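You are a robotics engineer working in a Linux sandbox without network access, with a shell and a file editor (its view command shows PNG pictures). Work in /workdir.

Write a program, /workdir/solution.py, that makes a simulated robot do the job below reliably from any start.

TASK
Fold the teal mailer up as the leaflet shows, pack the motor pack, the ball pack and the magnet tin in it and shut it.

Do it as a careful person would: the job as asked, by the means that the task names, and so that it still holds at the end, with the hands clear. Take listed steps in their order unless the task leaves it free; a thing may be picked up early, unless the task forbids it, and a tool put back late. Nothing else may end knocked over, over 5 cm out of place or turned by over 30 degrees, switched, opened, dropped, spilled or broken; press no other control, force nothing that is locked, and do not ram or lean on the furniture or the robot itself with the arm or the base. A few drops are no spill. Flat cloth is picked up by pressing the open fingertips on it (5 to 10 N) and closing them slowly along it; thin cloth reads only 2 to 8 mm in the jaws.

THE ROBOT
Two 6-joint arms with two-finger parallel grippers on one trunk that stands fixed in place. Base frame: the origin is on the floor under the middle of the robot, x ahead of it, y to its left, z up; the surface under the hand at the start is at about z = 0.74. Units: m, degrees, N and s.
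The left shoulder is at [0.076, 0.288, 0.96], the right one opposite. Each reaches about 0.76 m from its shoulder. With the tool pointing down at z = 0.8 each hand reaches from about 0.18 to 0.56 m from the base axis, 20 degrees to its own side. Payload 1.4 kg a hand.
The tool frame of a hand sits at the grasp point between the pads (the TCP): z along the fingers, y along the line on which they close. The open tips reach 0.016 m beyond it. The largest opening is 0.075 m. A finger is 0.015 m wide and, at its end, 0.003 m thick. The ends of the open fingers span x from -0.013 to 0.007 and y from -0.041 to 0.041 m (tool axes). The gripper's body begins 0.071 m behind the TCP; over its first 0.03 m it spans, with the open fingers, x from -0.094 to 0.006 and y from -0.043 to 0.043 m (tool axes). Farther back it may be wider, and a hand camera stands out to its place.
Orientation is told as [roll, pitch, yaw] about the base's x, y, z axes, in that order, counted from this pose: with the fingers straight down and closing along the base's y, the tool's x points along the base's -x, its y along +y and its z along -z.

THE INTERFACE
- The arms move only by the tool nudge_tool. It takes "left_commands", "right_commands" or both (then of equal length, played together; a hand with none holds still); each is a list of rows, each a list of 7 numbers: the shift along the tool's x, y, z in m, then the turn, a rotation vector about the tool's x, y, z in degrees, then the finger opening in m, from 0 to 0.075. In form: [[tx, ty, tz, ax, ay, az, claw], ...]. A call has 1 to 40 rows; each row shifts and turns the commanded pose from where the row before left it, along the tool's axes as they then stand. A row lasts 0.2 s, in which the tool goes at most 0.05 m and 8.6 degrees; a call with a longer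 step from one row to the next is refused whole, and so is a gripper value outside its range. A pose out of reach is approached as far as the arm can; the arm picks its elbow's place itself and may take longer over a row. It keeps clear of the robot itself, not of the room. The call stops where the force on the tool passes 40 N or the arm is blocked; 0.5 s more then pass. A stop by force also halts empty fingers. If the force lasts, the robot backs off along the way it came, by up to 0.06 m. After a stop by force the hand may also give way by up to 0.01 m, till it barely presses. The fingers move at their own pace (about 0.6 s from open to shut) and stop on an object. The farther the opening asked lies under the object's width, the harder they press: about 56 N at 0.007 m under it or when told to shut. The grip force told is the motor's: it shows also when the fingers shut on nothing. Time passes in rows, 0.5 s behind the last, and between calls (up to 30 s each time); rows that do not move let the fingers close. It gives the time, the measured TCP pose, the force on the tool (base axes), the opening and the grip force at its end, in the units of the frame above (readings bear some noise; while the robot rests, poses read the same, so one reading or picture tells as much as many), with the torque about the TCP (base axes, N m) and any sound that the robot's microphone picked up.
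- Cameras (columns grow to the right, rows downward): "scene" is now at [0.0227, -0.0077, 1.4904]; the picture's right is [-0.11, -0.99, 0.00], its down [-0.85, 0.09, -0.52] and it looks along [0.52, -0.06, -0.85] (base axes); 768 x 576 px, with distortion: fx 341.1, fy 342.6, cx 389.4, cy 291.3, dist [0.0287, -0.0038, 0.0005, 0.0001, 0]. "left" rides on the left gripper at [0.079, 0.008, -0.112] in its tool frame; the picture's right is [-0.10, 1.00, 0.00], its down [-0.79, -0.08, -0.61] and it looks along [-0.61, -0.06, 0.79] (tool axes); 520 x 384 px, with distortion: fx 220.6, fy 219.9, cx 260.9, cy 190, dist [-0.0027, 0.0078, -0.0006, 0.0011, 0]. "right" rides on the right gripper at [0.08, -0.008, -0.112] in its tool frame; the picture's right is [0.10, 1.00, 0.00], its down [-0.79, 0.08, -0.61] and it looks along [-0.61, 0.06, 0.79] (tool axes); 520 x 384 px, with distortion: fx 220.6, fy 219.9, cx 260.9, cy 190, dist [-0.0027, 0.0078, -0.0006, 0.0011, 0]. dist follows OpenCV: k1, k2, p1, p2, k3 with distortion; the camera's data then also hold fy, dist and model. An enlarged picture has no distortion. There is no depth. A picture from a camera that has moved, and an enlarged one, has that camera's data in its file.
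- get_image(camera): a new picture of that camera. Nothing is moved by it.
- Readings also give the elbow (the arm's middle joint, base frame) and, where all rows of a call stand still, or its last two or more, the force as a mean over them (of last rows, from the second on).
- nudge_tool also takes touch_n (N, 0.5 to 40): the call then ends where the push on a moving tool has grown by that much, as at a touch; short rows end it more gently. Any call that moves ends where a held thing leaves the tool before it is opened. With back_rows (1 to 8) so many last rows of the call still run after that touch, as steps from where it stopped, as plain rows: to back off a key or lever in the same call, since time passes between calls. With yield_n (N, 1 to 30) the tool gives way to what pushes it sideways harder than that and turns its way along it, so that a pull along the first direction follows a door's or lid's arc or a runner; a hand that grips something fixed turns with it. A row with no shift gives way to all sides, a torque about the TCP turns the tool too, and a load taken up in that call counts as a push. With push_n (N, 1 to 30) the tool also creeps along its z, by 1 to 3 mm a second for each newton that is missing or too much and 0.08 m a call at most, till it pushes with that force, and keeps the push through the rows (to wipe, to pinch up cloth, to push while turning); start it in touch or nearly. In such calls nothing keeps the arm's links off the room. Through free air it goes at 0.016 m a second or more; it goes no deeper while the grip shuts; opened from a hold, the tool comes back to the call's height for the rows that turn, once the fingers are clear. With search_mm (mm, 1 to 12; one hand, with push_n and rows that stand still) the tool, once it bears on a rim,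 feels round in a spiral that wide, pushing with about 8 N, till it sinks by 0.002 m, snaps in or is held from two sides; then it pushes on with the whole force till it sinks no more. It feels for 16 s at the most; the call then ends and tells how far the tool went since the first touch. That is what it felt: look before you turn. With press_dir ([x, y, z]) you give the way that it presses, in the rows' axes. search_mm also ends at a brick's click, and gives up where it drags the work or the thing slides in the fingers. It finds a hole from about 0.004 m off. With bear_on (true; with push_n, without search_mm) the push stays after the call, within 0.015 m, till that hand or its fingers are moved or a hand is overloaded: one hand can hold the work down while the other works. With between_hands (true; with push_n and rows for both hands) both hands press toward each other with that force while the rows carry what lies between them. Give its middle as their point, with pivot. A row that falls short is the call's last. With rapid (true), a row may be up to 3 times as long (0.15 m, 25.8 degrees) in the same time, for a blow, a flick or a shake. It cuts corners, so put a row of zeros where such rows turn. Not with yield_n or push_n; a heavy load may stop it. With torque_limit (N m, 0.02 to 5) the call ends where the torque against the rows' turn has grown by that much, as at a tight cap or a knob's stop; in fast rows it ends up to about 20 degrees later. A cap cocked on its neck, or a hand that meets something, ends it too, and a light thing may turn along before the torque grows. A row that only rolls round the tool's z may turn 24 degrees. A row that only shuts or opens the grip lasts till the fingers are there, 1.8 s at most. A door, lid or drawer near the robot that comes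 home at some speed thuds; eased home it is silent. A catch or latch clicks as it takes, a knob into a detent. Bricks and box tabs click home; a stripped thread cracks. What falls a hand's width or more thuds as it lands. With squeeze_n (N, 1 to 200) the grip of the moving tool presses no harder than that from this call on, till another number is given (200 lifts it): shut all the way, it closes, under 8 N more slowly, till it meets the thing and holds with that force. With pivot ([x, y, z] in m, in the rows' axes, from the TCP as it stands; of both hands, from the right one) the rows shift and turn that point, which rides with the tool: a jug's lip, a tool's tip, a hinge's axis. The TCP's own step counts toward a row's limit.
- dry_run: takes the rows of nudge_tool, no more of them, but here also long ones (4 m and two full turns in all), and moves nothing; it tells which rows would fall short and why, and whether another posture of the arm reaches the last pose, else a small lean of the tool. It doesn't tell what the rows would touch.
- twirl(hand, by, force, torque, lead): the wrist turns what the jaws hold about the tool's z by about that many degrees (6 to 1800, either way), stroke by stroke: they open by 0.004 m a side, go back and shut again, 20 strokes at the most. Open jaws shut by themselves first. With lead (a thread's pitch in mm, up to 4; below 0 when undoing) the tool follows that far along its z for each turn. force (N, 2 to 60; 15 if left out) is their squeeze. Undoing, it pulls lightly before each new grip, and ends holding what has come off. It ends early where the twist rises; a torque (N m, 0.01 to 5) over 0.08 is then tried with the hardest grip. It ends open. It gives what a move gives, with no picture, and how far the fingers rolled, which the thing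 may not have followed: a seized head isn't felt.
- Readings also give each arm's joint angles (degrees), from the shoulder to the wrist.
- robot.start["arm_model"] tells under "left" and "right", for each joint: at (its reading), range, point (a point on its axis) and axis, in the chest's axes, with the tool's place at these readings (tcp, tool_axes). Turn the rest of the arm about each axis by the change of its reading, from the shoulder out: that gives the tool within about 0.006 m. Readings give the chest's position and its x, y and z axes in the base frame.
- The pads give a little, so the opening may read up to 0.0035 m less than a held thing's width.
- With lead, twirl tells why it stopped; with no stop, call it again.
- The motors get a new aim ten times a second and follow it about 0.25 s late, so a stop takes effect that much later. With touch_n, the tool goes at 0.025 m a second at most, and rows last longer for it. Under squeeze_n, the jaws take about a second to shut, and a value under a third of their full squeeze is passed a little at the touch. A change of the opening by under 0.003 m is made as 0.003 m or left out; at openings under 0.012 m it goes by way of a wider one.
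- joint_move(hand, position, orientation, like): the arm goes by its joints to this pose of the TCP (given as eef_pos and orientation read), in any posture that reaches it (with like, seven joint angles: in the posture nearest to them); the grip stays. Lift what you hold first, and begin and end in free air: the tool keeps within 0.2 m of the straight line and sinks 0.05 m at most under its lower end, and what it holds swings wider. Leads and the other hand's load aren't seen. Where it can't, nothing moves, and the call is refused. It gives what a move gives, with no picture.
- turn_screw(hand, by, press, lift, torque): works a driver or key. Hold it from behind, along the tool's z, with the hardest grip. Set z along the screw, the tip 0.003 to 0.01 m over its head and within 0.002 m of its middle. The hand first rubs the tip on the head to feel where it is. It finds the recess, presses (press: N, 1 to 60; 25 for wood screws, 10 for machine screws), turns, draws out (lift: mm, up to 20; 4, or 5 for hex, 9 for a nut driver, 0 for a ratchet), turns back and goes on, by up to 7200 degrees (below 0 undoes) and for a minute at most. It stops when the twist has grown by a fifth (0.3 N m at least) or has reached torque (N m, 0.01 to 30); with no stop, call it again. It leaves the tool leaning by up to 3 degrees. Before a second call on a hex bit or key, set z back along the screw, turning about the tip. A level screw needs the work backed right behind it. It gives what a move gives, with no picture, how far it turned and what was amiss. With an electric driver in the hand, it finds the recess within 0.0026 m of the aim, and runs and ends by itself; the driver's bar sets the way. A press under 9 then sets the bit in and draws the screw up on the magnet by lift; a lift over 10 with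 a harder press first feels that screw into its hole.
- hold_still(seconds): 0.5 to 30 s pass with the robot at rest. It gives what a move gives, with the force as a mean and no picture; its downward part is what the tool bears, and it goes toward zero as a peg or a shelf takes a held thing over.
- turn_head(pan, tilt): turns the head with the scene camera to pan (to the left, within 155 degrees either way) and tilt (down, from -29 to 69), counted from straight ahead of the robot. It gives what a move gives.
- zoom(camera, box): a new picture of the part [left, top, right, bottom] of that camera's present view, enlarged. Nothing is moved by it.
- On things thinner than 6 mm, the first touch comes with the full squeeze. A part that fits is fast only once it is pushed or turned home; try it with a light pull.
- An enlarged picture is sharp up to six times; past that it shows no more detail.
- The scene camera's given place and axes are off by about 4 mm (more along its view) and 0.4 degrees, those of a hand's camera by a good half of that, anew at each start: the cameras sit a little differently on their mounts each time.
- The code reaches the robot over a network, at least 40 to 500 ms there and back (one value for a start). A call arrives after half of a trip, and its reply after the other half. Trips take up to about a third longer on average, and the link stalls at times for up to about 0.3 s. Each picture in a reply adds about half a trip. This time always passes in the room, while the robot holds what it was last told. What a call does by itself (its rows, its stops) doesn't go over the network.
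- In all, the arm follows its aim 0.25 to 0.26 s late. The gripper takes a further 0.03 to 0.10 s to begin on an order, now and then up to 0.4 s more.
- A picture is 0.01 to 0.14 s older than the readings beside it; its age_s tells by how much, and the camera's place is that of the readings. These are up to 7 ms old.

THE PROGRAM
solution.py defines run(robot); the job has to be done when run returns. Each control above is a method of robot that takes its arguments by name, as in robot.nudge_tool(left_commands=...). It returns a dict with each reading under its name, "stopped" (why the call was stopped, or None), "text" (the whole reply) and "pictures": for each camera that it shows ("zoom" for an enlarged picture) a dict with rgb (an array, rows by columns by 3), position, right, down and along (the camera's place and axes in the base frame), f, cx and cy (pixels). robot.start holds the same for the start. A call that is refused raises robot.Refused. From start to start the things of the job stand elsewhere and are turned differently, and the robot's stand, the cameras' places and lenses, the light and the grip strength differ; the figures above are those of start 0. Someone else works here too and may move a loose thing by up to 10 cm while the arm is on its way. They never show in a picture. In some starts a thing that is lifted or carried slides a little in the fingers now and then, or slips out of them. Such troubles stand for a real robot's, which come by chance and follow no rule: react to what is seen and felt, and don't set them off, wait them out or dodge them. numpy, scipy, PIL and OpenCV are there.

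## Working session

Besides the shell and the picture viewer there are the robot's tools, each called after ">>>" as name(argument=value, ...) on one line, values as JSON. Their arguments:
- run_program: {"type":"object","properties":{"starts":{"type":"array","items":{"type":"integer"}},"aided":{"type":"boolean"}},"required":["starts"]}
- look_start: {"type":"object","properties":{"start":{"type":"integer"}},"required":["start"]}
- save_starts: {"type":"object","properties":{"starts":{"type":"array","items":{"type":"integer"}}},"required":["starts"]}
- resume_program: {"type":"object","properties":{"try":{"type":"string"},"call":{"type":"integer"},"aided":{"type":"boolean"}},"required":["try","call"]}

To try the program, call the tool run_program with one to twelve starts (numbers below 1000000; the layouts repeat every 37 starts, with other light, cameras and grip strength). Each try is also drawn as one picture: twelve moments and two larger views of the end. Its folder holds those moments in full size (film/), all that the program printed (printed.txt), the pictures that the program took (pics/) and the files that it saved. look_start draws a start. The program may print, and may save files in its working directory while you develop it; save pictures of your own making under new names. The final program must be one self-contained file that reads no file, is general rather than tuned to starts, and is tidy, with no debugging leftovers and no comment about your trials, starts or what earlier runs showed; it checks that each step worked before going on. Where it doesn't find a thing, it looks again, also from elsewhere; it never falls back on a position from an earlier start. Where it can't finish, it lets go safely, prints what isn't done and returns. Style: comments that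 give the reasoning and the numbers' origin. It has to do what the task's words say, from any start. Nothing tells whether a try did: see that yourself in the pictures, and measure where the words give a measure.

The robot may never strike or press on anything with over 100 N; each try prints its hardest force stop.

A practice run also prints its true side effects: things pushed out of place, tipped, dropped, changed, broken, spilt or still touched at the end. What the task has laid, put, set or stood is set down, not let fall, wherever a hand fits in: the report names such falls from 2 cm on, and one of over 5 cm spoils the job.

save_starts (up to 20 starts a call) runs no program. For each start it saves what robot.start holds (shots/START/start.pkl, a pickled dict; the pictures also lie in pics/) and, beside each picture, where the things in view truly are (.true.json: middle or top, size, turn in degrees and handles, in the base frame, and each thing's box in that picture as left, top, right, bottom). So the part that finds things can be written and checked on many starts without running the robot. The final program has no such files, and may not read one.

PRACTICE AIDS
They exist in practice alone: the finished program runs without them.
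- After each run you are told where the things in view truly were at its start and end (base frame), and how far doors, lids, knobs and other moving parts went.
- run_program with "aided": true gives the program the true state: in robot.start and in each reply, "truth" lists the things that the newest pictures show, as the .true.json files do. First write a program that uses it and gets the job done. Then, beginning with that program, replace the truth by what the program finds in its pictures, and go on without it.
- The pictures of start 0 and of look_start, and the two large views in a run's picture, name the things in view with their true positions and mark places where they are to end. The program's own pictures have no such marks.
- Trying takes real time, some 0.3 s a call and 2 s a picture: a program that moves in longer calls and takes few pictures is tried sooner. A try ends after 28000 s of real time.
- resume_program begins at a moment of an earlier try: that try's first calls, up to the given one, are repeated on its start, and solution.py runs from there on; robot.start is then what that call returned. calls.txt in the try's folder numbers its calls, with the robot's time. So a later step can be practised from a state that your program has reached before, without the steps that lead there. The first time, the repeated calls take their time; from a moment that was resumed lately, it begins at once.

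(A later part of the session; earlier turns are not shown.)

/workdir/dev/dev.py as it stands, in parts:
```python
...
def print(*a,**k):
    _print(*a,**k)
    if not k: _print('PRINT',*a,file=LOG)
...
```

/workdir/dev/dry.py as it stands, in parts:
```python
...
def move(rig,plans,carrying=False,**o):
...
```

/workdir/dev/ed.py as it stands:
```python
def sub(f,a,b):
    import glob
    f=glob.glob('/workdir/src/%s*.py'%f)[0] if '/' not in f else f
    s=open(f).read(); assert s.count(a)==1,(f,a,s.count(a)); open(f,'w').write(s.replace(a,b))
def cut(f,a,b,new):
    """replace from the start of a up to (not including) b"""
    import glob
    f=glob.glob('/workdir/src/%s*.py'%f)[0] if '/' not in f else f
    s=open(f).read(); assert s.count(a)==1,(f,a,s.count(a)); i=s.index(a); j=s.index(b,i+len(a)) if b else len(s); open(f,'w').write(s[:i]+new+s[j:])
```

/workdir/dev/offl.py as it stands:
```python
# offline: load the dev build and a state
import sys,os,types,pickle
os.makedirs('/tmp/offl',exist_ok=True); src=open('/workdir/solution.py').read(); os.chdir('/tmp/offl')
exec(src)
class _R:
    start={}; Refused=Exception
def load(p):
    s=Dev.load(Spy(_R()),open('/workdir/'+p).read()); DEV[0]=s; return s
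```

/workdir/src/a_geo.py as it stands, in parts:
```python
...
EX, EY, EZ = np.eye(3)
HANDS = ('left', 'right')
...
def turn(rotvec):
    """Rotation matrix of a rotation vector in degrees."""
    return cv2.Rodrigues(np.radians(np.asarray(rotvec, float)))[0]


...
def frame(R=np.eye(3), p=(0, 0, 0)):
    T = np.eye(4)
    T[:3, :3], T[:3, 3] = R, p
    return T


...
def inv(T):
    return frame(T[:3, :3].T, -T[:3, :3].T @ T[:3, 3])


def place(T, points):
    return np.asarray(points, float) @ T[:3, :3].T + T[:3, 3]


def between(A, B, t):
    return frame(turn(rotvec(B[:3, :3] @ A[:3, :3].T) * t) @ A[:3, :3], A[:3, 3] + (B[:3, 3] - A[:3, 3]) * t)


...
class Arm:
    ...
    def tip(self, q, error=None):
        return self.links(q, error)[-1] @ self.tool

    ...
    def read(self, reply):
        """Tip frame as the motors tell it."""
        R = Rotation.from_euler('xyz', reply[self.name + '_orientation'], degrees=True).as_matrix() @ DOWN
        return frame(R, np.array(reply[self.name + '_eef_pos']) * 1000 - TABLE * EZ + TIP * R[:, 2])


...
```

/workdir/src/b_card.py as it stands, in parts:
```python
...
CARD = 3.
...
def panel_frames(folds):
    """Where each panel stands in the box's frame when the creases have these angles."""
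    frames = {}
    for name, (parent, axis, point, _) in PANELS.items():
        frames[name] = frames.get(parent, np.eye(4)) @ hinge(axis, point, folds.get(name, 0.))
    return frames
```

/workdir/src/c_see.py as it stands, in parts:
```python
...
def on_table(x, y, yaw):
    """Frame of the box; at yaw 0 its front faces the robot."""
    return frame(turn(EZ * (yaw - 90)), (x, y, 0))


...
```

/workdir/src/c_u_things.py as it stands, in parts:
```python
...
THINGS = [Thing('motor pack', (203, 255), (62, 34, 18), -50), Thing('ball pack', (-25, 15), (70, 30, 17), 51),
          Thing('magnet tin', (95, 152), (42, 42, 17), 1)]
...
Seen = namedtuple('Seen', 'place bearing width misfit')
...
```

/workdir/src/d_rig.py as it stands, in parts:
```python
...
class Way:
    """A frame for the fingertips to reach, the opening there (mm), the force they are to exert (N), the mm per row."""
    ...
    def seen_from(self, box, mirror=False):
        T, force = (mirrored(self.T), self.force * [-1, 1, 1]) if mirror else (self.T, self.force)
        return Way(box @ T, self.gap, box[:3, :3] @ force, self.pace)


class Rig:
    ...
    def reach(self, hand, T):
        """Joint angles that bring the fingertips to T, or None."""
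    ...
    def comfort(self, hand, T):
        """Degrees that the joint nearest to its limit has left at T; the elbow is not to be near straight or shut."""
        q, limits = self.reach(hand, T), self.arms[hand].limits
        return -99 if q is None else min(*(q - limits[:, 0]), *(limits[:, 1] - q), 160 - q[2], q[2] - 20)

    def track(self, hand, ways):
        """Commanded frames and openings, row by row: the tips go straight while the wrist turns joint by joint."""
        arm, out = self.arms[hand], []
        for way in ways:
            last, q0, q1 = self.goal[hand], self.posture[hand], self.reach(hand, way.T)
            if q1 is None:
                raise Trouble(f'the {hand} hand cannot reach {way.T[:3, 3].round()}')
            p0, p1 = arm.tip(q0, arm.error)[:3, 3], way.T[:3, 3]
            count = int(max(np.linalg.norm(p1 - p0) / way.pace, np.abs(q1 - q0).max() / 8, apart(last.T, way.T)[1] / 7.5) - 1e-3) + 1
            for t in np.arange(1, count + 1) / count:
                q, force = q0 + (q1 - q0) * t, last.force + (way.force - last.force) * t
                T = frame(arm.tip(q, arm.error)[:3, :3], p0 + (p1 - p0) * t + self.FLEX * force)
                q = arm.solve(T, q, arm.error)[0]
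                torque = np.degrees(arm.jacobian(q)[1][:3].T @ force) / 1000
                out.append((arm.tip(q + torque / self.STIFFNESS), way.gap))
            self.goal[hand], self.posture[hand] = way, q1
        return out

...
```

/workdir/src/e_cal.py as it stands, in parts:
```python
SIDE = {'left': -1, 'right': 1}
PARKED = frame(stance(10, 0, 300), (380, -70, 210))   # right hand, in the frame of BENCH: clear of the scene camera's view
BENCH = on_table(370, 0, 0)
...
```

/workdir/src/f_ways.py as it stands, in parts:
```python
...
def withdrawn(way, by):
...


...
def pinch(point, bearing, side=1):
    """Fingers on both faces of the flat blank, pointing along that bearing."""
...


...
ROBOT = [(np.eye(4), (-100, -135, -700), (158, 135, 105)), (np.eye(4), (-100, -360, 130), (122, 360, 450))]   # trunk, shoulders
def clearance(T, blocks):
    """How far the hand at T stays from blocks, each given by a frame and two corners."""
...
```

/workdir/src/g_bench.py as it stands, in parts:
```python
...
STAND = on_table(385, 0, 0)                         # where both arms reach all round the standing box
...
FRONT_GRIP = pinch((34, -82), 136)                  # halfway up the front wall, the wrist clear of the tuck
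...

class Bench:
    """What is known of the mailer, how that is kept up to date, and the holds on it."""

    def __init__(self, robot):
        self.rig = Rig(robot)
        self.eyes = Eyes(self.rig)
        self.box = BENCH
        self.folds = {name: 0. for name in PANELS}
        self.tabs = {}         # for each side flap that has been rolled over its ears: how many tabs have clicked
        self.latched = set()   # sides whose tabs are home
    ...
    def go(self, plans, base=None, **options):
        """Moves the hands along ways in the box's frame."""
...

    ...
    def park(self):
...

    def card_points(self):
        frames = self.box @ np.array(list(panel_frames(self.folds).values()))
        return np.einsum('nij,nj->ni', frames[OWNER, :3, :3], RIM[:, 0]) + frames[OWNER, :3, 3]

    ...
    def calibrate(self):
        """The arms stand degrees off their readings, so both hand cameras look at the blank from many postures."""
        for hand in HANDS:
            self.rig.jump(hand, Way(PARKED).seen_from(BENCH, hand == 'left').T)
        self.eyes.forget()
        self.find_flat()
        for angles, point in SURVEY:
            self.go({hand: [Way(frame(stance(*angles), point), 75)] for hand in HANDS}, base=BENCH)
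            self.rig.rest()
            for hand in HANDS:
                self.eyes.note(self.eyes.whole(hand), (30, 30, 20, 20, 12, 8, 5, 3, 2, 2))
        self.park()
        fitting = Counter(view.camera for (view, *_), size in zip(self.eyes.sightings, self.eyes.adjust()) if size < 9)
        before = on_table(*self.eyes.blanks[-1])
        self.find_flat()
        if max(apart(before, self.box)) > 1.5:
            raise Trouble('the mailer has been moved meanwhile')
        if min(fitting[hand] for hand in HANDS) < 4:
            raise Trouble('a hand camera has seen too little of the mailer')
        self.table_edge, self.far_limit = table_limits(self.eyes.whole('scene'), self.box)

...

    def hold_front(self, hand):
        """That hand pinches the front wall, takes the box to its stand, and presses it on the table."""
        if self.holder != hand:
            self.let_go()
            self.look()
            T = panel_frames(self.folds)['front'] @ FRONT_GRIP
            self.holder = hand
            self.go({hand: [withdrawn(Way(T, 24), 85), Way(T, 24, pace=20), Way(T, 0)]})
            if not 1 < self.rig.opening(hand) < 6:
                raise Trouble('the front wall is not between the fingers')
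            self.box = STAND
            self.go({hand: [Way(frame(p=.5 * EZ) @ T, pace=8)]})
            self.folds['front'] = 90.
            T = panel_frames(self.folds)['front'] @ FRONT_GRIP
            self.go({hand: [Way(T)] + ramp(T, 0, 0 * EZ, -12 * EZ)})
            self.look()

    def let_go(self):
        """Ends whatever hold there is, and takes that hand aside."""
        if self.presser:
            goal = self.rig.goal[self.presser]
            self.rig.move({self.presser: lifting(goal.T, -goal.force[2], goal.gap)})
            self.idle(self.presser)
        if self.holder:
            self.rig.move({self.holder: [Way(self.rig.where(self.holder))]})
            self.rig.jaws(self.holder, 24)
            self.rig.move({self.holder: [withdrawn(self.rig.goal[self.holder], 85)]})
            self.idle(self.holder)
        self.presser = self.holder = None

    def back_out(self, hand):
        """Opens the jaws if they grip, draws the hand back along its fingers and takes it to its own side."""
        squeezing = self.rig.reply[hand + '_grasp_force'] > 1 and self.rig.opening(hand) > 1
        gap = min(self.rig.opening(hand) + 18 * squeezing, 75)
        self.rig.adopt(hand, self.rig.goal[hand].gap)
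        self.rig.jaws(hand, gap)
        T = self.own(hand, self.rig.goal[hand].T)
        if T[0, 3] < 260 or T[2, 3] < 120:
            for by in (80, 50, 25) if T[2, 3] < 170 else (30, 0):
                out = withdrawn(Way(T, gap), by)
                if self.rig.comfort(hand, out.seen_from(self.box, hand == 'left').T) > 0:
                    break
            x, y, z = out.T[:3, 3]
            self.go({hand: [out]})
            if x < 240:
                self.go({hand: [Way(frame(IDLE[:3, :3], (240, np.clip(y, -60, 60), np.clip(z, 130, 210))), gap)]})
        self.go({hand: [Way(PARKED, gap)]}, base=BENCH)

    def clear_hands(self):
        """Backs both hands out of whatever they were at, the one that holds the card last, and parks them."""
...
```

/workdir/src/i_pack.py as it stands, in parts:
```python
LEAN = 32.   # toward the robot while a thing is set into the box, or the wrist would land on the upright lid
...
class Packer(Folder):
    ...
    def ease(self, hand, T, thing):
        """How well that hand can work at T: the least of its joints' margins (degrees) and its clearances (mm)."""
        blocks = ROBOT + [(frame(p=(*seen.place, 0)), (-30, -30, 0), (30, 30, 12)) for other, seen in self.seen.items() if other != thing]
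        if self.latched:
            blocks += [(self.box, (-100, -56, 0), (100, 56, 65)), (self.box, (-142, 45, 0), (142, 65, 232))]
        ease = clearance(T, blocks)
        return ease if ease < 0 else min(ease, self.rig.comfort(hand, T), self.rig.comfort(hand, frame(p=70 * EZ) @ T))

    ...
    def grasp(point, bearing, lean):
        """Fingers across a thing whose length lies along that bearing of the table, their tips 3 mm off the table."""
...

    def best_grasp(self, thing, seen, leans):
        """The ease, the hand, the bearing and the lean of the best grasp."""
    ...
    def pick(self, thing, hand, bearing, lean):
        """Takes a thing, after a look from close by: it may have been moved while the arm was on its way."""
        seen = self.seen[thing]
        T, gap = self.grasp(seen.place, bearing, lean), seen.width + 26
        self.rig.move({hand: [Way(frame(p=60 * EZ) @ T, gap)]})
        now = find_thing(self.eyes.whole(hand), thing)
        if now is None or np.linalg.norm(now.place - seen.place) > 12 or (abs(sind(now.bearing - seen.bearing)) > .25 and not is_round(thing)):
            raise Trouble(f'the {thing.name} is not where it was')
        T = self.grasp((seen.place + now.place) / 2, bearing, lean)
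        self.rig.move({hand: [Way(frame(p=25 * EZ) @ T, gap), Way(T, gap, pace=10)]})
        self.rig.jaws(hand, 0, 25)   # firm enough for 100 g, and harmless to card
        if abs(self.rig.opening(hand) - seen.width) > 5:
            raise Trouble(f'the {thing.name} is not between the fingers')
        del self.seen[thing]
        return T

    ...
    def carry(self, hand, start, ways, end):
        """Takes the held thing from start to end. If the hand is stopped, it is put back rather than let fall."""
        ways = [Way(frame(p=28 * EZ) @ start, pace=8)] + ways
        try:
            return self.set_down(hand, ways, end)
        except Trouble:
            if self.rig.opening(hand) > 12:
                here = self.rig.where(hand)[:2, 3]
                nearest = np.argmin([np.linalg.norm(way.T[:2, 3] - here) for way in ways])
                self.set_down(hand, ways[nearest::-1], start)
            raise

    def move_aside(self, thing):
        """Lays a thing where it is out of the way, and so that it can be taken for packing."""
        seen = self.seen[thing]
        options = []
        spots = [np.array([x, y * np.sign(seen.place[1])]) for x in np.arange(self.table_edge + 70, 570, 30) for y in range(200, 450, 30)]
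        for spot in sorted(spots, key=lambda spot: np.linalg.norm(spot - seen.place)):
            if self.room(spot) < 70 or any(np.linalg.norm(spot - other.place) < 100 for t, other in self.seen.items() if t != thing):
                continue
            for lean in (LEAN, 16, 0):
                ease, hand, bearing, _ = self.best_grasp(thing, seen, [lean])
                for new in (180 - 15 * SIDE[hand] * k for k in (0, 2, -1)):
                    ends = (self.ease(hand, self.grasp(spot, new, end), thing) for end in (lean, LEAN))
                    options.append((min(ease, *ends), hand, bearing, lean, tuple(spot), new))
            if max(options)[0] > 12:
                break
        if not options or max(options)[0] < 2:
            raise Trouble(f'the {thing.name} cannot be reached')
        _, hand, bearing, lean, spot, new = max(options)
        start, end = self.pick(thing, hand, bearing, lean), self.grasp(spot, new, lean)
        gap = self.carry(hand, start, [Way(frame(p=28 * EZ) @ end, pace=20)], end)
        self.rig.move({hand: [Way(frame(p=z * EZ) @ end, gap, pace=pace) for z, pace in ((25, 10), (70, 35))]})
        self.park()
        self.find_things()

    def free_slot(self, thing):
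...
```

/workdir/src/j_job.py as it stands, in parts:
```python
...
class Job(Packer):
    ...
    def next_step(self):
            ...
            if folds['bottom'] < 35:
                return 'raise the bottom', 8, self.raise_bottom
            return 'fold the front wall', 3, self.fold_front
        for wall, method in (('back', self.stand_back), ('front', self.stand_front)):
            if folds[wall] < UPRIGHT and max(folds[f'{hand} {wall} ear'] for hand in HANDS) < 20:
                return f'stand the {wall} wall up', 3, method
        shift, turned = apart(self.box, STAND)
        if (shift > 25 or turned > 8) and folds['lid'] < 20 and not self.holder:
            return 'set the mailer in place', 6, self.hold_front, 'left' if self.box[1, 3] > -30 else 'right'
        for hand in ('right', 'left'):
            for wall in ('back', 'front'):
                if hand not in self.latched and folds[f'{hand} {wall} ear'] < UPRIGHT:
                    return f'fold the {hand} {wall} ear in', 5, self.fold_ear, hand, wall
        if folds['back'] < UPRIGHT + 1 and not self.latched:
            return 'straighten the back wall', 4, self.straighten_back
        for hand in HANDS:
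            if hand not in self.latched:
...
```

```bash
cd /workdir; python3 - <<'E'
exec(open('/workdir/dev/ed.py').read())
sub('g_','''    def card_points(self):''','''    def blocks(self):
        """What the hands have to keep clear of: the robot and, once it stands, the box with its upright lid."""
        return ROBOT + [(self.box, (-100, -56, 0), (100, 56, 65)), (self.box, (-142, 45, 0), (142, 65, 232))] * bool(self.latched)

    def route(self, hand, start, end):
        """The ways from the frame start to the way end: straight, or round by a place farther out if the hand would
        brush the lid."""
        def ease(frames):
            return min(clearance(T, self.blocks()) if T is not None else -99 for A, B in zip(frames, frames[1:]) for T in self.rig.passing(hand, A, B))

        height = (start[2, 3] + end.T[2, 3]) / 2
        detours = [[]] + [[frame(T[:3, :3], place(BENCH, (SIDE[hand] * x, y, height)))]
                          for x in (300, 360, 420) for y in (0, 70, 140) for T in (start, end.T)]
        enough = min(ease([start, start]), ease([end.T, end.T]), 14) - 2
        detour = next((via for via in detours if ease([start, *via, end.T]) > enough), [])
        return [Way(T, end.gap, pace=end.pace) for T in detour] + [end]

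    def go_round(self, hand, way):
        self.rig.move({hand: self.route(hand, self.rig.goal[hand].T, way)})

    def card_points(self):''')
sub('g_','''        self.go({hand: [Way(PARKED, gap)]}, base=BENCH)

    def clear''','''        self.go_round(hand, parked(hand, gap))

    def clear''')
sub('g_','''class Bench:
''','''def parked(hand, gap=0.):
    return Way(PARKED, gap).seen_from(BENCH, hand == 'left')


class Bench:
''')
t=open('src/g_bench.py').read().replace("Way(PARKED).seen_from(BENCH, hand == 'left').T","parked(hand).T"); open('src/g_bench.py','w').write(t)
sub('d_','''    def track(self, hand, ways):''','''    def passing(self, hand, A, B):
        """Frames that the hand takes on its way from A to B; None for an end that is out of reach."""
        arm, q0, q1 = self.arms[hand], self.reach(hand, A), self.reach(hand, B)
        if q0 is None or q1 is None:
            return [None]
        return [frame(arm.tip(q0 + (q1 - q0) * t, arm.error)[:3, :3], between(A, B, t)[:3, 3]) for t in np.linspace(0, 1, 16)]

    def track(self, hand, ways):''')
sub('i_','''        blocks = ROBOT + [(frame(p=(*seen.place, 0)), (-30, -30, 0), (30, 30, 12)) for other, seen in self.seen.items() if other != thing]
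        if self.latched:
            blocks += [(self.box, (-100, -56, 0), (100, 56, 65)), (self.box, (-142, 45, 0), (142, 65, 232))]
        ease = clearance(T, blocks)
''','''        others = [(frame(p=(*seen.place, 0)), (-30, -30, 0), (30, 30, 12)) for other, seen in self.seen.items() if other != thing]
        ease = clearance(T, self.blocks() + others)
''')
sub('i_',"self.rig.move({hand: [Way(frame(p=60 * EZ) @ T, gap)]})","self.go_round(hand, Way(frame(p=60 * EZ) @ T, gap))")
sub('i_',"        ways = [Way(frame(p=28 * EZ) @ start, pace=8)] + ways\n","        lifted = frame(p=28 * EZ) @ start\n        ways = [Way(lifted, pace=8)] + self.route(hand, lifted, ways[0]) + ways[1:]\n")
sub('i_','''for z, pace in ((25, 10), (70, 35))]})
        self.park()
''','''for z, pace in ((25, 10), (70, 35))]})
        self.go_round(hand, parked(hand))
        self.park()
''')
sub('g_','''    def hold_front(self, hand):
        """That hand pinches the front wall, takes the box to its stand, and presses it on the table."""''','''    def hold_front(self, hand, grip=FRONT_GRIP):
        """That hand pinches the front wall, takes the box to its stand, and presses it on the table."""''')
t=open('src/g_bench.py').read().replace("T = panel_frames(self.folds)['front'] @ FRONT_GRIP","T = panel_frames(self.folds)['front'] @ grip"); open('src/g_bench.py','w').write(t)
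sub('g_','''    def let_go(self):''','''    def set_in_place(self):
        """Takes the box back to its stand, by the hand that reaches it; with steeper fingers if it lies askew."""
        def ease(option):
            hand, grip = option
            way = Way(panel_frames(self.folds)['front'] @ grip)
            frames = [way.seen_from(box, hand == 'left').T for way in (way, withdrawn(way, 85)) for box in (self.box, STAND)]
            return min(5, *(min(self.rig.comfort(hand, T), clearance(T, ROBOT)) for T in frames))

        grips = [FRONT_GRIP] + [pinch((34, -82), bearing) for bearing in (120, 105)]
        hand, grip = max(((hand, grip) for grip in grips for hand in HANDS), key=ease)
        self.hold_front(hand, grip)
        if grip is not FRONT_GRIP:
            self.let_go()

    def let_go(self):''')
sub('j_',"self.hold_front, 'left' if self.box[1, 3] > -30 else 'right'","self.set_in_place")
E
./mk; cat > /tmp/t2.py <<'E'
exec(open('/workdir/dev/offl.py').read())
s=load('runs/079_start20/s233.state'); thing=THINGS[1]; seen=s.seen[thing]
ease,hand,bearing,_=s.best_grasp(thing,seen,[LEAN])
A=frame(p=28*EZ)@s.grasp(seen.place,bearing,LEAN); slot=51
T = frame(turn(EY * -8), (slot, 0, CARD + 2.4)) @ s.grasp((0, 0), 270, LEAN)
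B=s.box@frame(p=(-215-slot,-8,28))@T
t=time.time(); r=s.route(hand,A,Way(B)); print([w.T[:3,3].round() for w in r],time.time()-t)
t=time.time(); r=s.route(hand,parked(hand).T,Way(frame(p=32*EZ)@A)); print([w.T[:3,3].round() for w in r],time.time()-t)
# random picks
rng=np.random.default_rng(0); n=bad=det=0
for i in range(150):
    seen=Seen(np.array([rng.uniform(270,600),rng.uniform(150,470)]),rng.uniform(0,180),30,0); s.seen={thing:seen}
    ease,hand,bearing,_=s.best_grasp(thing,seen,[LEAN])
    if ease<6: continue
    n+=1; A=frame(p=28*EZ)@s.grasp(seen.place,bearing,LEAN)
    for a,b in ((A,B),(parked(hand).T,frame(p=32*EZ)@A)):
        r=[a]+[w.T for w in s.route(hand,a,Way(b))]; det+=len(r)>2
        c=min(clearance(T,s.blocks()) for x,y in zip(r,r[1:]) for T in s.rig.passing(hand,x,y))
        if c<3: bad+=1; print('bad',seen.place.round(),round(bearing),round(ease),round(c),len(r),a is A)
print(n,det,bad)
# set in place
s.hold_front=lambda hand,grip: print(hand,round(np.degrees(np.arctan2(grip[1,2],grip[0,2]))),end=' | '); s.let_go=lambda:0
for x,y in ((385,0),(360,0),(340,30),(340,-30),(420,0),(480,0),(385,100),(385,-100),(300,0),(380,-188)):
    print(x,y,end=': ')
    for yaw in (-45,-25,-10,0,10,25,45):
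        s.box=on_table(x,y,yaw); s.set_in_place()
    print()
E
python3 /tmp/t2.py 2>&1 | grep -v PRINT
```

```text
[array([380., 216.,  40.])] 0.23338031768798828
[array([532., 263.,  66.])] 0.26726794242858887
125 7 0
385 0: right 120 | left 136 | left 136 | left 136 | left 136 | left 136 | left 120 | 
360 0: left 120 | left 136 | left 136 | left 136 | left 136 | left 136 | left 120 | 
340 30: left 105 | left 136 | left 136 | left 136 | left 136 | right 136 | right 120 | 
340 -30: left 120 | left 136 | left 136 | left 136 | left 136 | left 136 | left 105 | 
420 0: right 136 | left 136 | left 136 | left 136 | left 136 | left 136 | left 136 | 
480 0: right 136 | left 136 | left 136 | left 136 | left 136 | left 136 | left 136 | 
385 100: right 120 | right 136 | left 136 | left 136 | left 136 | right 136 | left 120 | 
385 -100: left 120 | left 136 | left 136 | left 136 | left 136 | left 136 | left 120 | 
300 0: left 120 | left 136 | left 136 | left 136 | right 136 | right 136 | right 120 | 
380 -188: left 120 | left 136 | left 136 | left 136 | left 136 | left 136 | left 120 | 
```

```bash
cd /workdir; cat > /tmp/t3.py <<'E'
exec(open('/workdir/dev/offl.py').read())
s=load('runs/079_start20/s233.state'); thing=THINGS[1]; seen=s.seen[thing]
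ease,hand,bearing,_=s.best_grasp(thing,seen,[LEAN])
A=frame(p=28*EZ)@s.grasp(seen.place,bearing,LEAN); slot=51
T = frame(turn(EY * -8), (slot, 0, CARD + 2.4)) @ s.grasp((0, 0), 270, LEAN)
B=s.box@frame(p=(-215-slot,-8,28))@T
print(s.rig.reach(hand,A),s.rig.reach(hand,B),s.rig.arms[hand].limits.T)
P=s.rig.passing(hand,A,B)
print([round(clearance(T,s.blocks())) for T in P])
for T in P: print(place(inv(s.box)@T,[(0,0,0),(85,0,-137),(-80,0,-92),(-44,0,-190)]).round().tolist())
E
python3 /tmp/t3.py; ls runs/079_start20/pics | sed -n '1,400p' | grep -E '^(23|24)'; sed -n '236,243p' runs/079_start20/calls.txt | cut -c1-300
```

```text
[ 11.4  52.6  73.6  51.7 119.9  84. ] [ 13.   12.4 143.9  -8.6  89.1  15.7] [[-148.  -88.    2.  -88.    2. -118.]
 [ 173.  118.  175.   88.  178.  118.]]
[11, -8, -26, -25, -6, 12, 31, 38, 38, 38, 40, 45, 46, 50, 49, 50]
[[-260.0, 145.0, 34.0], [-122.0, 102.0, 105.0], [-278.0, 150.0, 155.0], [-200.0, 126.0, 219.0]]
[[-257.0, 135.0, 35.0], [-125.0, 83.0, 110.0], [-278.0, 143.0, 154.0], [-203.0, 114.0, 221.0]]
[[-254.0, 124.0, 35.0], [-128.0, 63.0, 115.0], [-278.0, 136.0, 154.0], [-207.0, 102.0, 223.0]]
[[-251.0, 114.0, 35.0], [-132.0, 44.0, 119.0], [-277.0, 128.0, 154.0], [-211.0, 89.0, 224.0]]
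[[-248.0, 104.0, 36.0], [-137.0, 25.0, 122.0], [-275.0, 121.0, 153.0], [-214.0, 77.0, 226.0]]
[[-245.0, 94.0, 36.0], [-143.0, 7.0, 124.0], [-273.0, 113.0, 153.0], [-218.0, 64.0, 227.0]]
[[-242.0, 84.0, 36.0], [-149.0, -12.0, 126.0], [-271.0, 105.0, 153.0], [-221.0, 52.0, 227.0]]
[[-239.0, 73.0, 37.0], [-156.0, -30.0, 127.0], [-268.0, 96.0, 153.0], [-224.0, 39.0, 228.0]]
[[-236.0, 63.0, 37.0], [-163.0, -48.0, 128.0], [-265.0, 87.0, 153.0], [-226.0, 26.0, 228.0]]
[[-234.0, 53.0, 37.0], [-171.0, -65.0, 127.0], [-261.0, 78.0, 154.0], [-229.0, 12.0, 228.0]]
[[-231.0, 43.0, 38.0], [-180.0, -82.0, 126.0], [-257.0, 68.0, 154.0], [-231.0, -1.0, 228.0]]
[[-228.0, 33.0, 38.0], [-188.0, -98.0, 124.0], [-252.0, 58.0, 155.0], [-233.0, -15.0, 227.0]]
[[-225.0, 23.0, 38.0], [-197.0, -113.0, 122.0], [-248.0, 47.0, 156.0], [-236.0, -29.0, 226.0]]
[[-222.0, 12.0, 39.0], [-207.0, -127.0, 118.0], [-243.0, 36.0, 157.0], [-238.0, -43.0, 225.0]]
[[-219.0, 2.0, 39.0], [-216.0, -140.0, 114.0], [-238.0, 24.0, 158.0], [-240.0, -57.0, 224.0]]
[[-216.0, -8.0, 40.0], [-226.0, -153.0, 110.0], [-233.0, 11.0, 159.0], [-242.0, -71.0, 222.0]]
231_zoom.json
231_zoom.png
235_zoom.json
235_zoom.png
248_zoom.json
248_zoom.png
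236 530.0 s nudge_tool
237 532.1 s nudge_tool
238 539.9 s nudge_tool
239 540.9 s nudge_tool
240 542.7 s nudge_tool
241 545.8 s nudge_tool
242 545.9 s zoom
243 546.9 s nudge_tool
```

```bash
cd /workdir; python3 - <<'E'
exec(open('/workdir/dev/ed.py').read())
cut('g_','''        height = (start[2, 3] + end.T[2, 3]) / 2''','''        return [Way(T, end.gap, pace=end.pace) for T in detour]''','''        def wider(T, by):
            return [frame(p=-SIDE[hand] * by * EY) @ T] if by else []

        enough = min(ease([start, start]), ease([end.T, end.T]), 12) - 2
        detours = [wider(start, first) + wider(end.T, last) for last in (0, 70, 140) for first in (0, 70, 140)]
        detour = [] if ease([start, end.T]) > enough else max(detours, key=lambda via: min(ease([start, *via, end.T]), enough))
''')
E
sed -n '/def route/,/def go_round/p' src/g_bench.py; ./mk; sed -i 's/range(150)/range(400)/; /^# set in place/,$d' /tmp/t2.py; python3 /tmp/t2.py
```

```text
    def route(self, hand, start, end):
        """The ways from the frame start to the way end: straight, or round by a place farther out if the hand would
        brush the lid."""
        def ease(frames):
            return min(clearance(T, self.blocks()) if T is not None else -99 for A, B in zip(frames, frames[1:]) for T in self.rig.passing(hand, A, B))

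        def wider(T, by):
            return [frame(p=-SIDE[hand] * by * EY) @ T] if by else []

        enough = min(ease([start, start]), ease([end.T, end.T]), 12) - 2
        detours = [wider(start, first) + wider(end.T, last) for last in (0, 70, 140) for first in (0, 70, 140)]
        detour = [] if ease([start, end.T]) > enough else max(detours, key=lambda via: min(ease([start, *via, end.T]), enough))
        return [Way(T, end.gap, pace=end.pace) for T in detour] + [end]

    def go_round(self, hand, way):
[array([532., 333.,  34.]), array([380., 216.,  40.])] 0.14746451377868652
[array([532., 333.,  66.]), array([532., 263.,  66.])] 0.12502145767211914
334 24 0
```

```bash
cd /workdir; ./mk runs/079_start20/s254.state 'right wing'
```

```text
(no output)
```

>>> resume_program(try="079_start20", call=254, aided=true)

```text
start 20: the program ran to its end; ended at 1068 s after 513 calls; force stops 0; side effects: none; picture: runs/080_start20/film.png
truly, at the start (base frame, m): teal mailer middle [0.492, -0.158, 0.741], turned -98.0 degrees; motor pack middle [0.459, 0.225, 0.749], turned -79.0 degrees; teal mailer inside top [0.496, -0.159, 0.743], turned -98.0 degrees; ball pack middle [0.531, 0.262, 0.748], turned -106.0 degrees; magnet tin middle [0.528, -0.401, 0.748], turned 134.0 degrees; teal mailer front wall middle [0.407, -0.146, 0.741], turned to 0.0 degrees (shut 90.0, open 0.0); teal mailer right front ear middle [0.392, -0.264, 0.741], turned to -0.0 degrees (shut 90.0, open 0.0); teal mailer left front ear middle [0.425, -0.029, 0.741], turned to -0.0 degrees (shut 90.0, open 0.0); teal mailer right outer wall middle [0.474, -0.287, 0.741], turned to -0.0 degrees (shut 90.0, open 0.0); teal mailer left outer wall middle [0.51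, -0.029, 0.741], turned to -0.0 degrees (shut 90.0, open 0.0); teal mailer right wall top middle [0.469, -0.321, 0.741], turned to 0.0 degrees (shut 90.0, open 0.0); teal mailer left wall top middle [0.514, 0.005, 0.741], turned to 0.0 degrees (shut 90.0, open 0.0); teal mailer right inner wall middle [0.465, -0.355, 0.741], turned to 0.0 degrees (shut 90.0, open 0.0); teal mailer back wall middle [0.577, -0.17, 0.741], turned to -0.0 degrees (shut 90.0, open 0.0); teal mailer left inner wall middle [0.519, 0.039, 0.741], turned to 0.0 degrees (shut 90.0, open 0.0); teal mailer left back ear middle [0.591, -0.052, 0.741], turned to 0.0 degrees (shut 90.0, open 0.0)
truly, at the end (base frame, m): teal mailer middle [0.383, 0.0, 0.741], turned -90.0 degrees; motor pack middle [0.39, 0.051, 0.752], turned -3.0 degrees; teal mailer inside top [0.387, 0.0, 0.743], turned -90.0 degrees; magnet tin middle [0.361, -0.441, 0.748], turned 89.0 degrees; teal mailer left lid wing middle [0.433, 0.11, 0.857], turned to 1.4 degrees (shut 90.0, open 0.0); teal mailer right lid wing middle [0.435, -0.11, 0.857], turned to 0.1 degrees (shut 90.0, open 0.0); teal mailer left wall top middle [0.382, 0.095, 0.805], turned to 82.5 degrees (shut 90.0, open 0.0); teal mailer right wall top middle [0.383, -0.095, 0.805], turned to 81.4 degrees (shut 90.0, open 0.0); teal mailer left front ear middle [0.352, 0.095, 0.771], turned to 89.5 degrees (shut 90.0, open 0.0); teal mailer left outer wall middle [0.382, 0.098, 0.773], turned to 89.6 degrees (shut 90.0, open 0.0); teal mailer right outer wall middle [0.383, -0.099, 0.773], turned to 89.6 degrees (shut 90.0, open 0.0); teal mailer left inner wall middle [0.382, 0.091, 0.774], turned to 96.8 degrees (shut 90.0, open 0.0); teal mailer right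 inner wall middle [0.383, -0.092, 0.775], turned to 97.9 degrees (shut 90.0, open 0.0); teal mailer tuck flap middle [0.432, 0.0, 0.937], turned to 0.7 degrees (shut 90.0, open 0.0); teal mailer lid middle [0.434, 0.0, 0.857], turned to 0.8 degrees (shut 90.0, open 0.0); teal mailer front wall middle [0.329, 0.0, 0.773], turned to 90.3 degrees (shut 90.0, open 0.0)
truly, parts that move: teal mailer front wall turns from 90 (shut) to 0 (open) degrees: 0 at the start, -0.5 to 148.9 on the way, 90.3 at the end; teal mailer right front ear turns from 90 (shut) to 0 (open) degrees: -0 at the start, -29.9 to 147.9 on the way, 89.5 at the end; teal mailer left front ear turns from 90 (shut) to 0 (open) degrees: -0 at the start, -29.9 to 152.1 on the way, 89.5 at the end; teal mailer right outer wall turns from 90 (shut) to 0 (open) degrees: -0 at the start, -0 to 90.3 on the way, 89.6 at the end; teal mailer left outer wall turns from 90 (shut) to 0 (open) degrees: -0 at the start, -0.3 to 90.4 on the way, 89.6 at the end; teal mailer right wall top turns from 90 (shut) to 0 (open) degrees: 0 at the start, -0.3 to 99.5 on the way, 81.4 at the end; teal mailer left wall top turns from 90 (shut) to 0 (open) degrees: 0 at the start, -0.7 to 99.4 on the way, 82.5 at the end; teal mailer right inner wall turns from 90 (shut) to 0 (open) degrees: 0 at the start, 0 to 111.6 on the way, 97.9 at the end
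Trying to pack the ball pack: the ball pack cannot be reached
Trying to take stock: the ball pack is not to be seen
Trying to take stock: the ball pack is not to be seen
Trying to take stock: the ball pack is not to be seen
Trying to take stock: the ball pack is not to be seen
Trying to take stock: the ball pack is not to be seen
Trying to take stock: the ball pack is not to be seen
Trying to take stock: the ball pack is not to be seen
Trying to take stock: the ball pack is not to be seen
Trying to take stock: the ball pack is not to be seen
Trying to take stock: the ball pack is not to be seen
Trying to take stock: the ball pack is not to be seen
Trying to take stock: the ball pack is not to be seen
Trying to take stock: the ball pack is not to be seen
Trying to take stock: the ball pack is not to be seen
 (most recent call last):
  File "solution.py", line 1887, in run
    (exp if 'exp' in globals() else Job.work)(s); print('DONE')
    ~~~~~~~~~~~~~~~~~~~~~~~~~~~~~~~~~~~~~~~~~^^^
  File "solution.py", line 1789, in work
    raise Trouble(f'could not {name}')
<run_path>.Trouble: could not take stock
```

View /workdir/runs/080_start20/film.png

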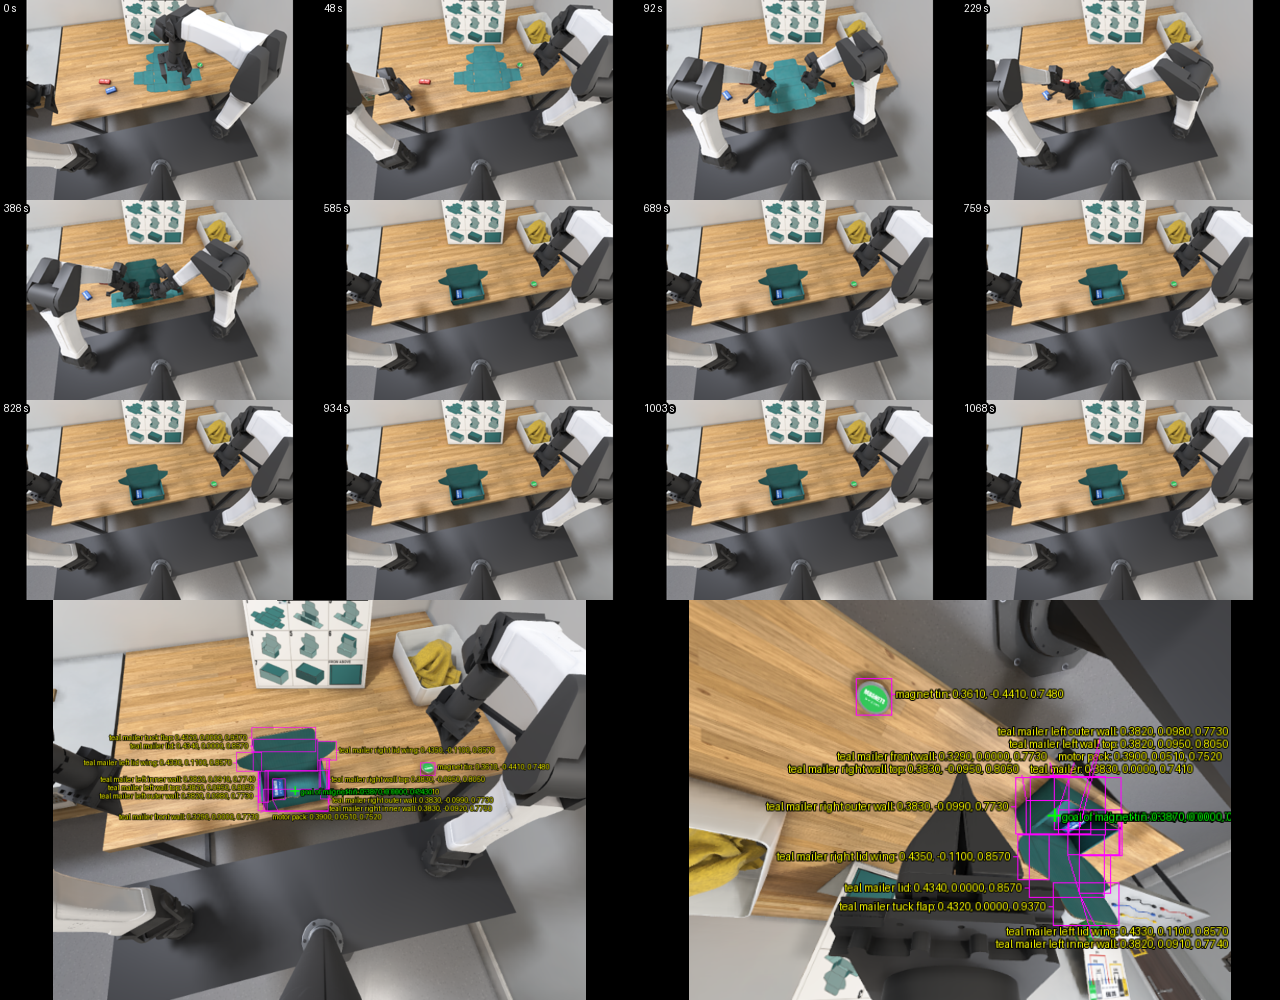

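```bash
cd /workdir; W=210 dev/lg 080_start20 | head -24
```

```text
STEP set the mailer in place #254 t=551
  ~234/290 #255 box [380.1 -188.2 46.7] true-est [-2.1 -1.8 -0.7] tilt 0 F 88 B 91
hold_front:1146 #256 | l [33 -54 32] e[-0.9 1. 2.6] f[-1 0 -3] g2.1
hold_front:1150 #257 | l [36 -56 29] e[1.6 -1.3 -0.7] f[0 1 0] g2.1
hold_front:1153 #258 | l [38 -56 25] e[4. -1.8 -4.4] f[1 0 -8] g2.1
  ~213/279 #259 box [384.6 1.1 0.6] true-est [-2.6 -1.1 -0.6] tilt 0 F 89 B 91
let_go:1177 #260 | l [35 -55 27] e[-2.1 0.2 1.5] f[0 0 -2] g2.1
let_go:1178 #261 | l [36 -55 26] e[-1.8 0.4 1.3] f[-1 0 -2] g24.1
let_go:1179 #262 | l [79 -55 101] e[-0.5 -0.6 1.4] f[-1 1 -3] g24.1
let_go:1180 #263 | l [271 -9 189] e[1.1 0.7 -1.2] f[0 0 2]
STEP pack the ball pack #263 t=575
PRINT Trying to pack the ball pack: the ball pack cannot be reached
STEP take stock #263 t=575
back_out:1188 #264 | l [272 -9 188] e[1.2 0.6 -0.7] f[0 0 1]
go_round:1055 #265 | l [381 -79 209] e[0.8 1.6 -0.6] f[0 0 2]
back_out:1188 #266 | r [379 -88 210] e[-0.6 -0.1 -0.1] f[0 0 0]
go_round:1055 #267 | r [380 -89 210] e[-0.1 -0.8 0.1] f[0 0 -1]
  ~292/342 #271 box [385. 1. 0.5] true-est [-2. -1. -0.5] tilt 0 F 89 B 90
search:1550 #274 | l [298 -52 152] e[-1.5 0.1 2.3] f[0 -1 -6]
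search:1550 #276 | l [419 -49 151] e[-0.5 2.2 0.8] f[0 0 -1]
search:1550 #278 | l [379 69 148] e[1. 0.7 -1.5] f[0 0 1]
search:1550 #280 | l [229 87 171] e[1.1 0.2 1.3] f[0 -1 -3]
search:1550 #282 | l [200 -74 172] e[0.2 -1. 1.6] f[0 0 -4]
search:1550 #284 | l [90 -88 273] e[-0.1 -3.4 2.5] f[-1 -1 -6]
```

```bash
cd /workdir; grep -H "^PRINT Trying" runs/0[67]*/log.txt | sed 's/runs.//; s/.log.txt:PRINT Trying to//' | cut -c1-150 | awk '!s[$0]++' | tail -70
```

```text
064_start1 fold the left side: stopped in row 26 (left hand): the force on the tool passed its limit at 44 N (the readings are from after the stop); t
064_start2 pack the motor pack: stopped in row 5 (left hand): the force on the tool passed its limit at 40 N (the readings are from after the stop); t
064_start3 raise the bottom: a pose was out of reach
064_start8 fold the left side: stopped in row 26 (left hand): the force on the tool passed its limit at 50 N (the readings are from after the stop); t
070_start10 straighten the back wall: stopped in row 15 (right hand): the force on the tool passed its limit at 43 N (the readings are from after the 
070_start10 stand the front wall up: the left hand cannot reach [668. -91.  56.]
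070_start10 stand the front wall up: the left hand cannot reach [668. -90.  56.]
070_start9 fold the right side: the mailer is not as it was expected
070_start9 fold the right side: the left hand cannot reach [ 405. -190.   71.]
070_start9 fold the right side: the left hand cannot reach [ 404. -189.   71.]
070_start9 fold the right side: the left hand cannot reach [ 403. -187.   71.]
073_start11 clear the table: the motor pack is not between the fingers
076_start19 fold the left side: stopped in row 30 (left hand): the force on the tool passed its limit at 55 N (the readings are from after the stop); 
076_start39 pack the ball pack: stopped in row 12 (left hand): the held thing left the tool; the commanded pose is now the measured one
076_start43 pack the motor pack: the motor pack is not between the fingers
076_start52 raise the bottom: stopped in row 18 (right hand): the force on the tool passed its limit at 40 N (the readings are from after the stop); t
079_start20 pack the ball pack: the mailer is not as it was expected
079_start20 set the mailer in place: the right hand cannot reach [ 411. -295.   89.]
079_start20 set the mailer in place: the right hand cannot reach [ 410. -295.   89.]
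```

```bash
cd /workdir; ./mk runs/079_start20/s233.state
```

```text
(no output)
```

>>> resume_program(try="079_start20", call=233, aided=true)

```text
start 20: the program ran to its end; ended at 712 s after 74 calls; force stops 0; side effects: none; picture: runs/081_start20/film.png
truly, at the start (base frame, m): teal mailer middle [0.492, -0.158, 0.741], turned -98.0 degrees; motor pack middle [0.459, 0.225, 0.749], turned -79.0 degrees; teal mailer inside top [0.496, -0.159, 0.743], turned -98.0 degrees; ball pack middle [0.531, 0.262, 0.748], turned -106.0 degrees; magnet tin middle [0.528, -0.401, 0.748], turned 134.0 degrees; teal mailer front wall middle [0.407, -0.146, 0.741], turned to 0.0 degrees (shut 90.0, open 0.0); teal mailer right front ear middle [0.392, -0.264, 0.741], turned to -0.0 degrees (shut 90.0, open 0.0); teal mailer left front ear middle [0.425, -0.029, 0.741], turned to -0.0 degrees (shut 90.0, open 0.0); teal mailer right outer wall middle [0.474, -0.287, 0.741], turned to -0.0 degrees (shut 90.0, open 0.0); teal mailer left outer wall middle [0.51, -0.029, 0.741], turned to -0.0 degrees (shut 90.0, open 0.0); teal mailer right wall top middle [0.469, -0.321, 0.741], turned to 0.0 degrees (shut 90.0, open 0.0); teal mailer left wall top middle [0.514, 0.005, 0.741], turned to 0.0 degrees (shut 90.0, open 0.0); teal mailer right inner wall middle [0.465, -0.355, 0.741], turned to 0.0 degrees (shut 90.0, open 0.0); teal mailer back wall middle [0.577, -0.17, 0.741], turned to -0.0 degrees (shut 90.0, open 0.0); teal mailer left inner wall middle [0.519, 0.039, 0.741], turned to 0.0 degrees (shut 90.0, open 0.0); teal mailer left back ear middle [0.591, -0.052, 0.741], turned to 0.0 degrees (shut 90.0, open 0.0)
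truly, at the end (base frame, m): teal mailer middle [0.389, -0.004, 0.741], turned -90.0 degrees; ball pack middle [0.389, -0.056, 0.751], turned 180.0 degrees; teal mailer left wall top middle [0.389, 0.091, 0.805], turned to 82.7 degrees (shut 90.0, open 0.0); teal mailer right wall top middle [0.388, -0.099, 0.805], turned to 81.5 degrees (shut 90.0, open 0.0); teal mailer left outer wall middle [0.389, 0.095, 0.773], turned to 89.6 degrees (shut 90.0, open 0.0); teal mailer right outer wall middle [0.388, -0.102, 0.773], turned to 89.6 degrees (shut 90.0, open 0.0); teal mailer left front ear middle [0.358, 0.091, 0.772], turned to 89.5 degrees (shut 90.0, open 0.0); teal mailer left inner wall middle [0.389, 0.088, 0.774], turned to 96.6 degrees (shut 90.0, open 0.0); teal mailer right front ear middle [0.358, -0.099, 0.772], turned to 89.5 degrees (shut 90.0, open 0.0); teal mailer left lid wing middle [0.39, 0.082, 0.779], turned to 92.6 degrees (shut 90.0, open 0.0); teal mailer right inner wall middle [0.388, -0.095, 0.775], turned to 97.8 degrees (shut 90.0, open 0.0); teal mailer right lid wing middle [0.389, -0.091, 0.779], turned to 90.0 degrees (shut 90.0, open 0.0); teal mailer lid middle [0.389, -0.004, 0.802], turned to 91.3 degrees (shut 90.0, open 0.0); teal mailer front wall middle [0.334, -0.004, 0.773], turned to 89.2 degrees (shut 90.0, open 0.0); teal mailer tuck flap middle [0.337, -0.004, 0.772], turned to 88.3 degrees (shut 90.0, open 0.0); teal mailer back wall middle [0.442, -0.004, 0.773], turned to 91.2 degrees (shut 90.0, open 0.0)
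truly, parts that move: teal mailer front wall turns from 90 (shut) to 0 (open) degrees: 0 at the start, -0.5 to 148.9 on the way, 89.2 at the end; teal mailer right front ear turns from 90 (shut) to 0 (open) degrees: -0 at the start, -29.9 to 147.9 on the way, 89.5 at the end; teal mailer left front ear turns from 90 (shut) to 0 (open) degrees: -0 at the start, -29.9 to 152.1 on the way, 89.5 at the end; teal mailer right outer wall turns from 90 (shut) to 0 (open) degrees: -0 at the start, -0 to 90.3 on the way, 89.6 at the end; teal mailer left outer wall turns from 90 (shut) to 0 (open) degrees: -0 at the start, -0.3 to 90.4 on the way, 89.6 at the end; teal mailer right wall top turns from 90 (shut) to 0 (open) degrees: 0 at the start, -0.3 to 99.5 on the way, 81.5 at the end; teal mailer left wall top turns from 90 (shut) to 0 (open) degrees: 0 at the start, -0.7 to 99.4 on the way, 82.7 at the end; teal mailer right inner wall turns from 90 (shut) to 0 (open) degrees: 0 at the start, 0 to 111.6 on the way, 97.8 at the end
DONE
```

```bash
cd /workdir; dev/sm 081; W=200 dev/lg 081_start20 | head -14; for r in 21 22 23 38 45 47 56; do grep -A14 'STEP straighten' runs/079_start$r/log.txt | grep '~' | grep -o ' B [0-9]*\(([0-9]*!)\)\?' | head -2 | paste -sd' '; done; W=200 dev/lg 079_start45 | sed -n '/STEP fold the left side/,/STEP fold the right side/p'
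```

```text
== 081_start20
Bal233 MagTin246 {moto [-50.   3.] -0 m2.3 ball [52.  6.] 2 m3.1 magn [-1. -2.] -8 m0.6} RigWin259 LefWin269 CreTuc283 ShuLid291 Non307 
   END #307 real 146 s
STEP pack the ball pack #233 t=524
go_round:1055 #234 | l [260 147 68] e[-0.4 2.1 1.5] f[1 0 -1] g56.6
pick:1613 #236 | l [263 147 7] e[-1.1 1.7 0.6] f[1 0 0] g56.6
pick:1614 #237 | l [263 147 6] e[-0.3 1.1 -0.1] f[0 0 1] g29.5
set_down:1623 #238 | l [-51 1 12] e[-0.6 0.7 1.7] f[-1 2 -3] g29.5
set_down:1630 #239 | l [-51 2 12] e[-1. 2.1 1.8] f[0 1 -1] g37.5
pack:1698 #240 | l [-44 -10 122] e[-2. -0.4 0.4] f[0 1 0] g37.5
pack:1699 #241 | l [384 -85 210] e[2.9 0.7 -0.1] f[0 0 1] | r [375 -98 212] e[-3.6 1.2 1.8] f[0 -1 -5]
  ~289/340 #242 box [392.3 0.6 1. ] true-est [-2.3 -1.6 -0. ] tilt 0 F 88 B 89
  things magn [ 364. -440.] 180 m0.4 d[-3. -1.] packed moto [-49.   3.] -0 m2.3 ball [52.  6.] 2 m3.1
STEP pack the magnet tin #246 t=547
go_round:1055 #247 | r [436 -33 69] e[-3.7 2.7 3.1] f[-1 2 -6] g68.0
pick:1613 #249 | r [439 -36 8] e[-1.4 0.3 2.1] f[-2 2 -7] g68.0
pick:1614 #250 | r [438 -36 8] e[-2.3 0.2 2.1] f[-1 2 -7] g40.5
 B 80  B 87
 B 80  B 88
 B 82  B 87
 B 80  B 87
 B 81  B 88
 B 79  B 89
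 B 78  B 88
STEP fold the left side #158 t=419
let_go:1128 #159 | r [190 30 56] e[0.2 0.5 -0.2] f[1 0 1] g20.0
let_go:1129 #160 | r [271 -8 188] e[0.9 1.5 -1.8] f[1 0 3]
  ~414/468 #161 box [390.3 -0.2 -0.3] true-est [-11.3 4.2 0.3] tilt 0 F 89 B 88 LFE 91 LBE 90 RFE 90 RBE 88
hold_front:1114 #162 | r [35 -55 30] e[0.7 -0.1 0.5] f[-2 0 -3] g2.2
hold_front:1118 #163 | r [35 -52 30] e[1. 2.7 0. ] f[-1 0 -1] g2.2
hold_front:1121 #164 | r [36 -52 27] e[2.1 1.6 -2.1] f[-2 -1 -13] g2.2
  ~308/366 #165 box [389.1 0.8 0.1] true-est [-12.1 4.2 -0.1] tilt 0 F 89 B 87 LFE 91 LBE 90 RFE 90 RBE 88 RO -3
get_under:1364 #166 | r [43 -56 43] e[2.8 0.8 -2.6] f[0 1 2] g2.2 | l [248 -7 91] e[-2.2 -1. 1.1] f[0 0 0]
get_under:1365 #167 | l [212 -7 4] e[-1.2 -0.9 -0.3] f[2 -1 2]
get_under:1366 #168 | r [41 -56 27] e[4.5 0.5 -2.3] f[-4 0 -17] g2.2
roll_side:1398 #169 | l [79 -6 38] e[-2. -0.4 1.6] f[0 2 -7] g37.4
fold_side:1405 #170 | l [84 -3 22] e[-3.3 3.1 4.2] f[0 2 -8] g26.2
fold_side:1407 #171 | l [92 -2 22] e[-2.9 3.8 4. ] f[-1 2 -7] g8.6
fold_side:1409 #172 | l [92 -2 22] e[-2.9 3.8 4. ] f[-1 2 -7] g8.6
fold_side:1410 #173 | l [94 -5 16] e[-1.1 1.2 6. ] f[-1 8 -32] g8.6
fold_side:1411 #174 | l [92 -5 19] e[-2.6 1.3 3. ] f[0 3 -7] g25.5
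fold_side:1407 #175 | l [92 -6 19] e[-2.9 0.1 0.9] f[0 1 -2] g8.6
fold_side:1409 #176 | l [92 -6 19] e[-2.9 0.1 0.9] f[0 1 -2] g9.0
   !! 177 heard: click, click
fold_side:1410 #177 | l [93 -5 10] e[-1.7 0.7 2.8] f[-1 4 -22] g9.2
fold_side:1411 #178 | l [93 -5 17] e[-1.4 0.7 1.4] f[-1 1 -3] g26.2
fold_side:1414 #179 | l [93 -51 83] e[-2.3 -0.9 -0.2] f[0 0 0] g26.2
fold_side:1415 #180 | l [268 -10 192] e[-2.2 -0. 1.9] f[-1 0 -3]
  ~247/294 #181 box [391.3 -3.1 -0.3] true-est [-11.3 4.1 0.3] tilt 0 F 88 B 88 LO 89 LT 80 LI 99 RFE 90 RBE 88
STEP fold the right side #181 t=467
```

```bash
cd /workdir; rm -rf old/src_081; cp -r src old/src_081; ./mk
```

```text
(no output)
```

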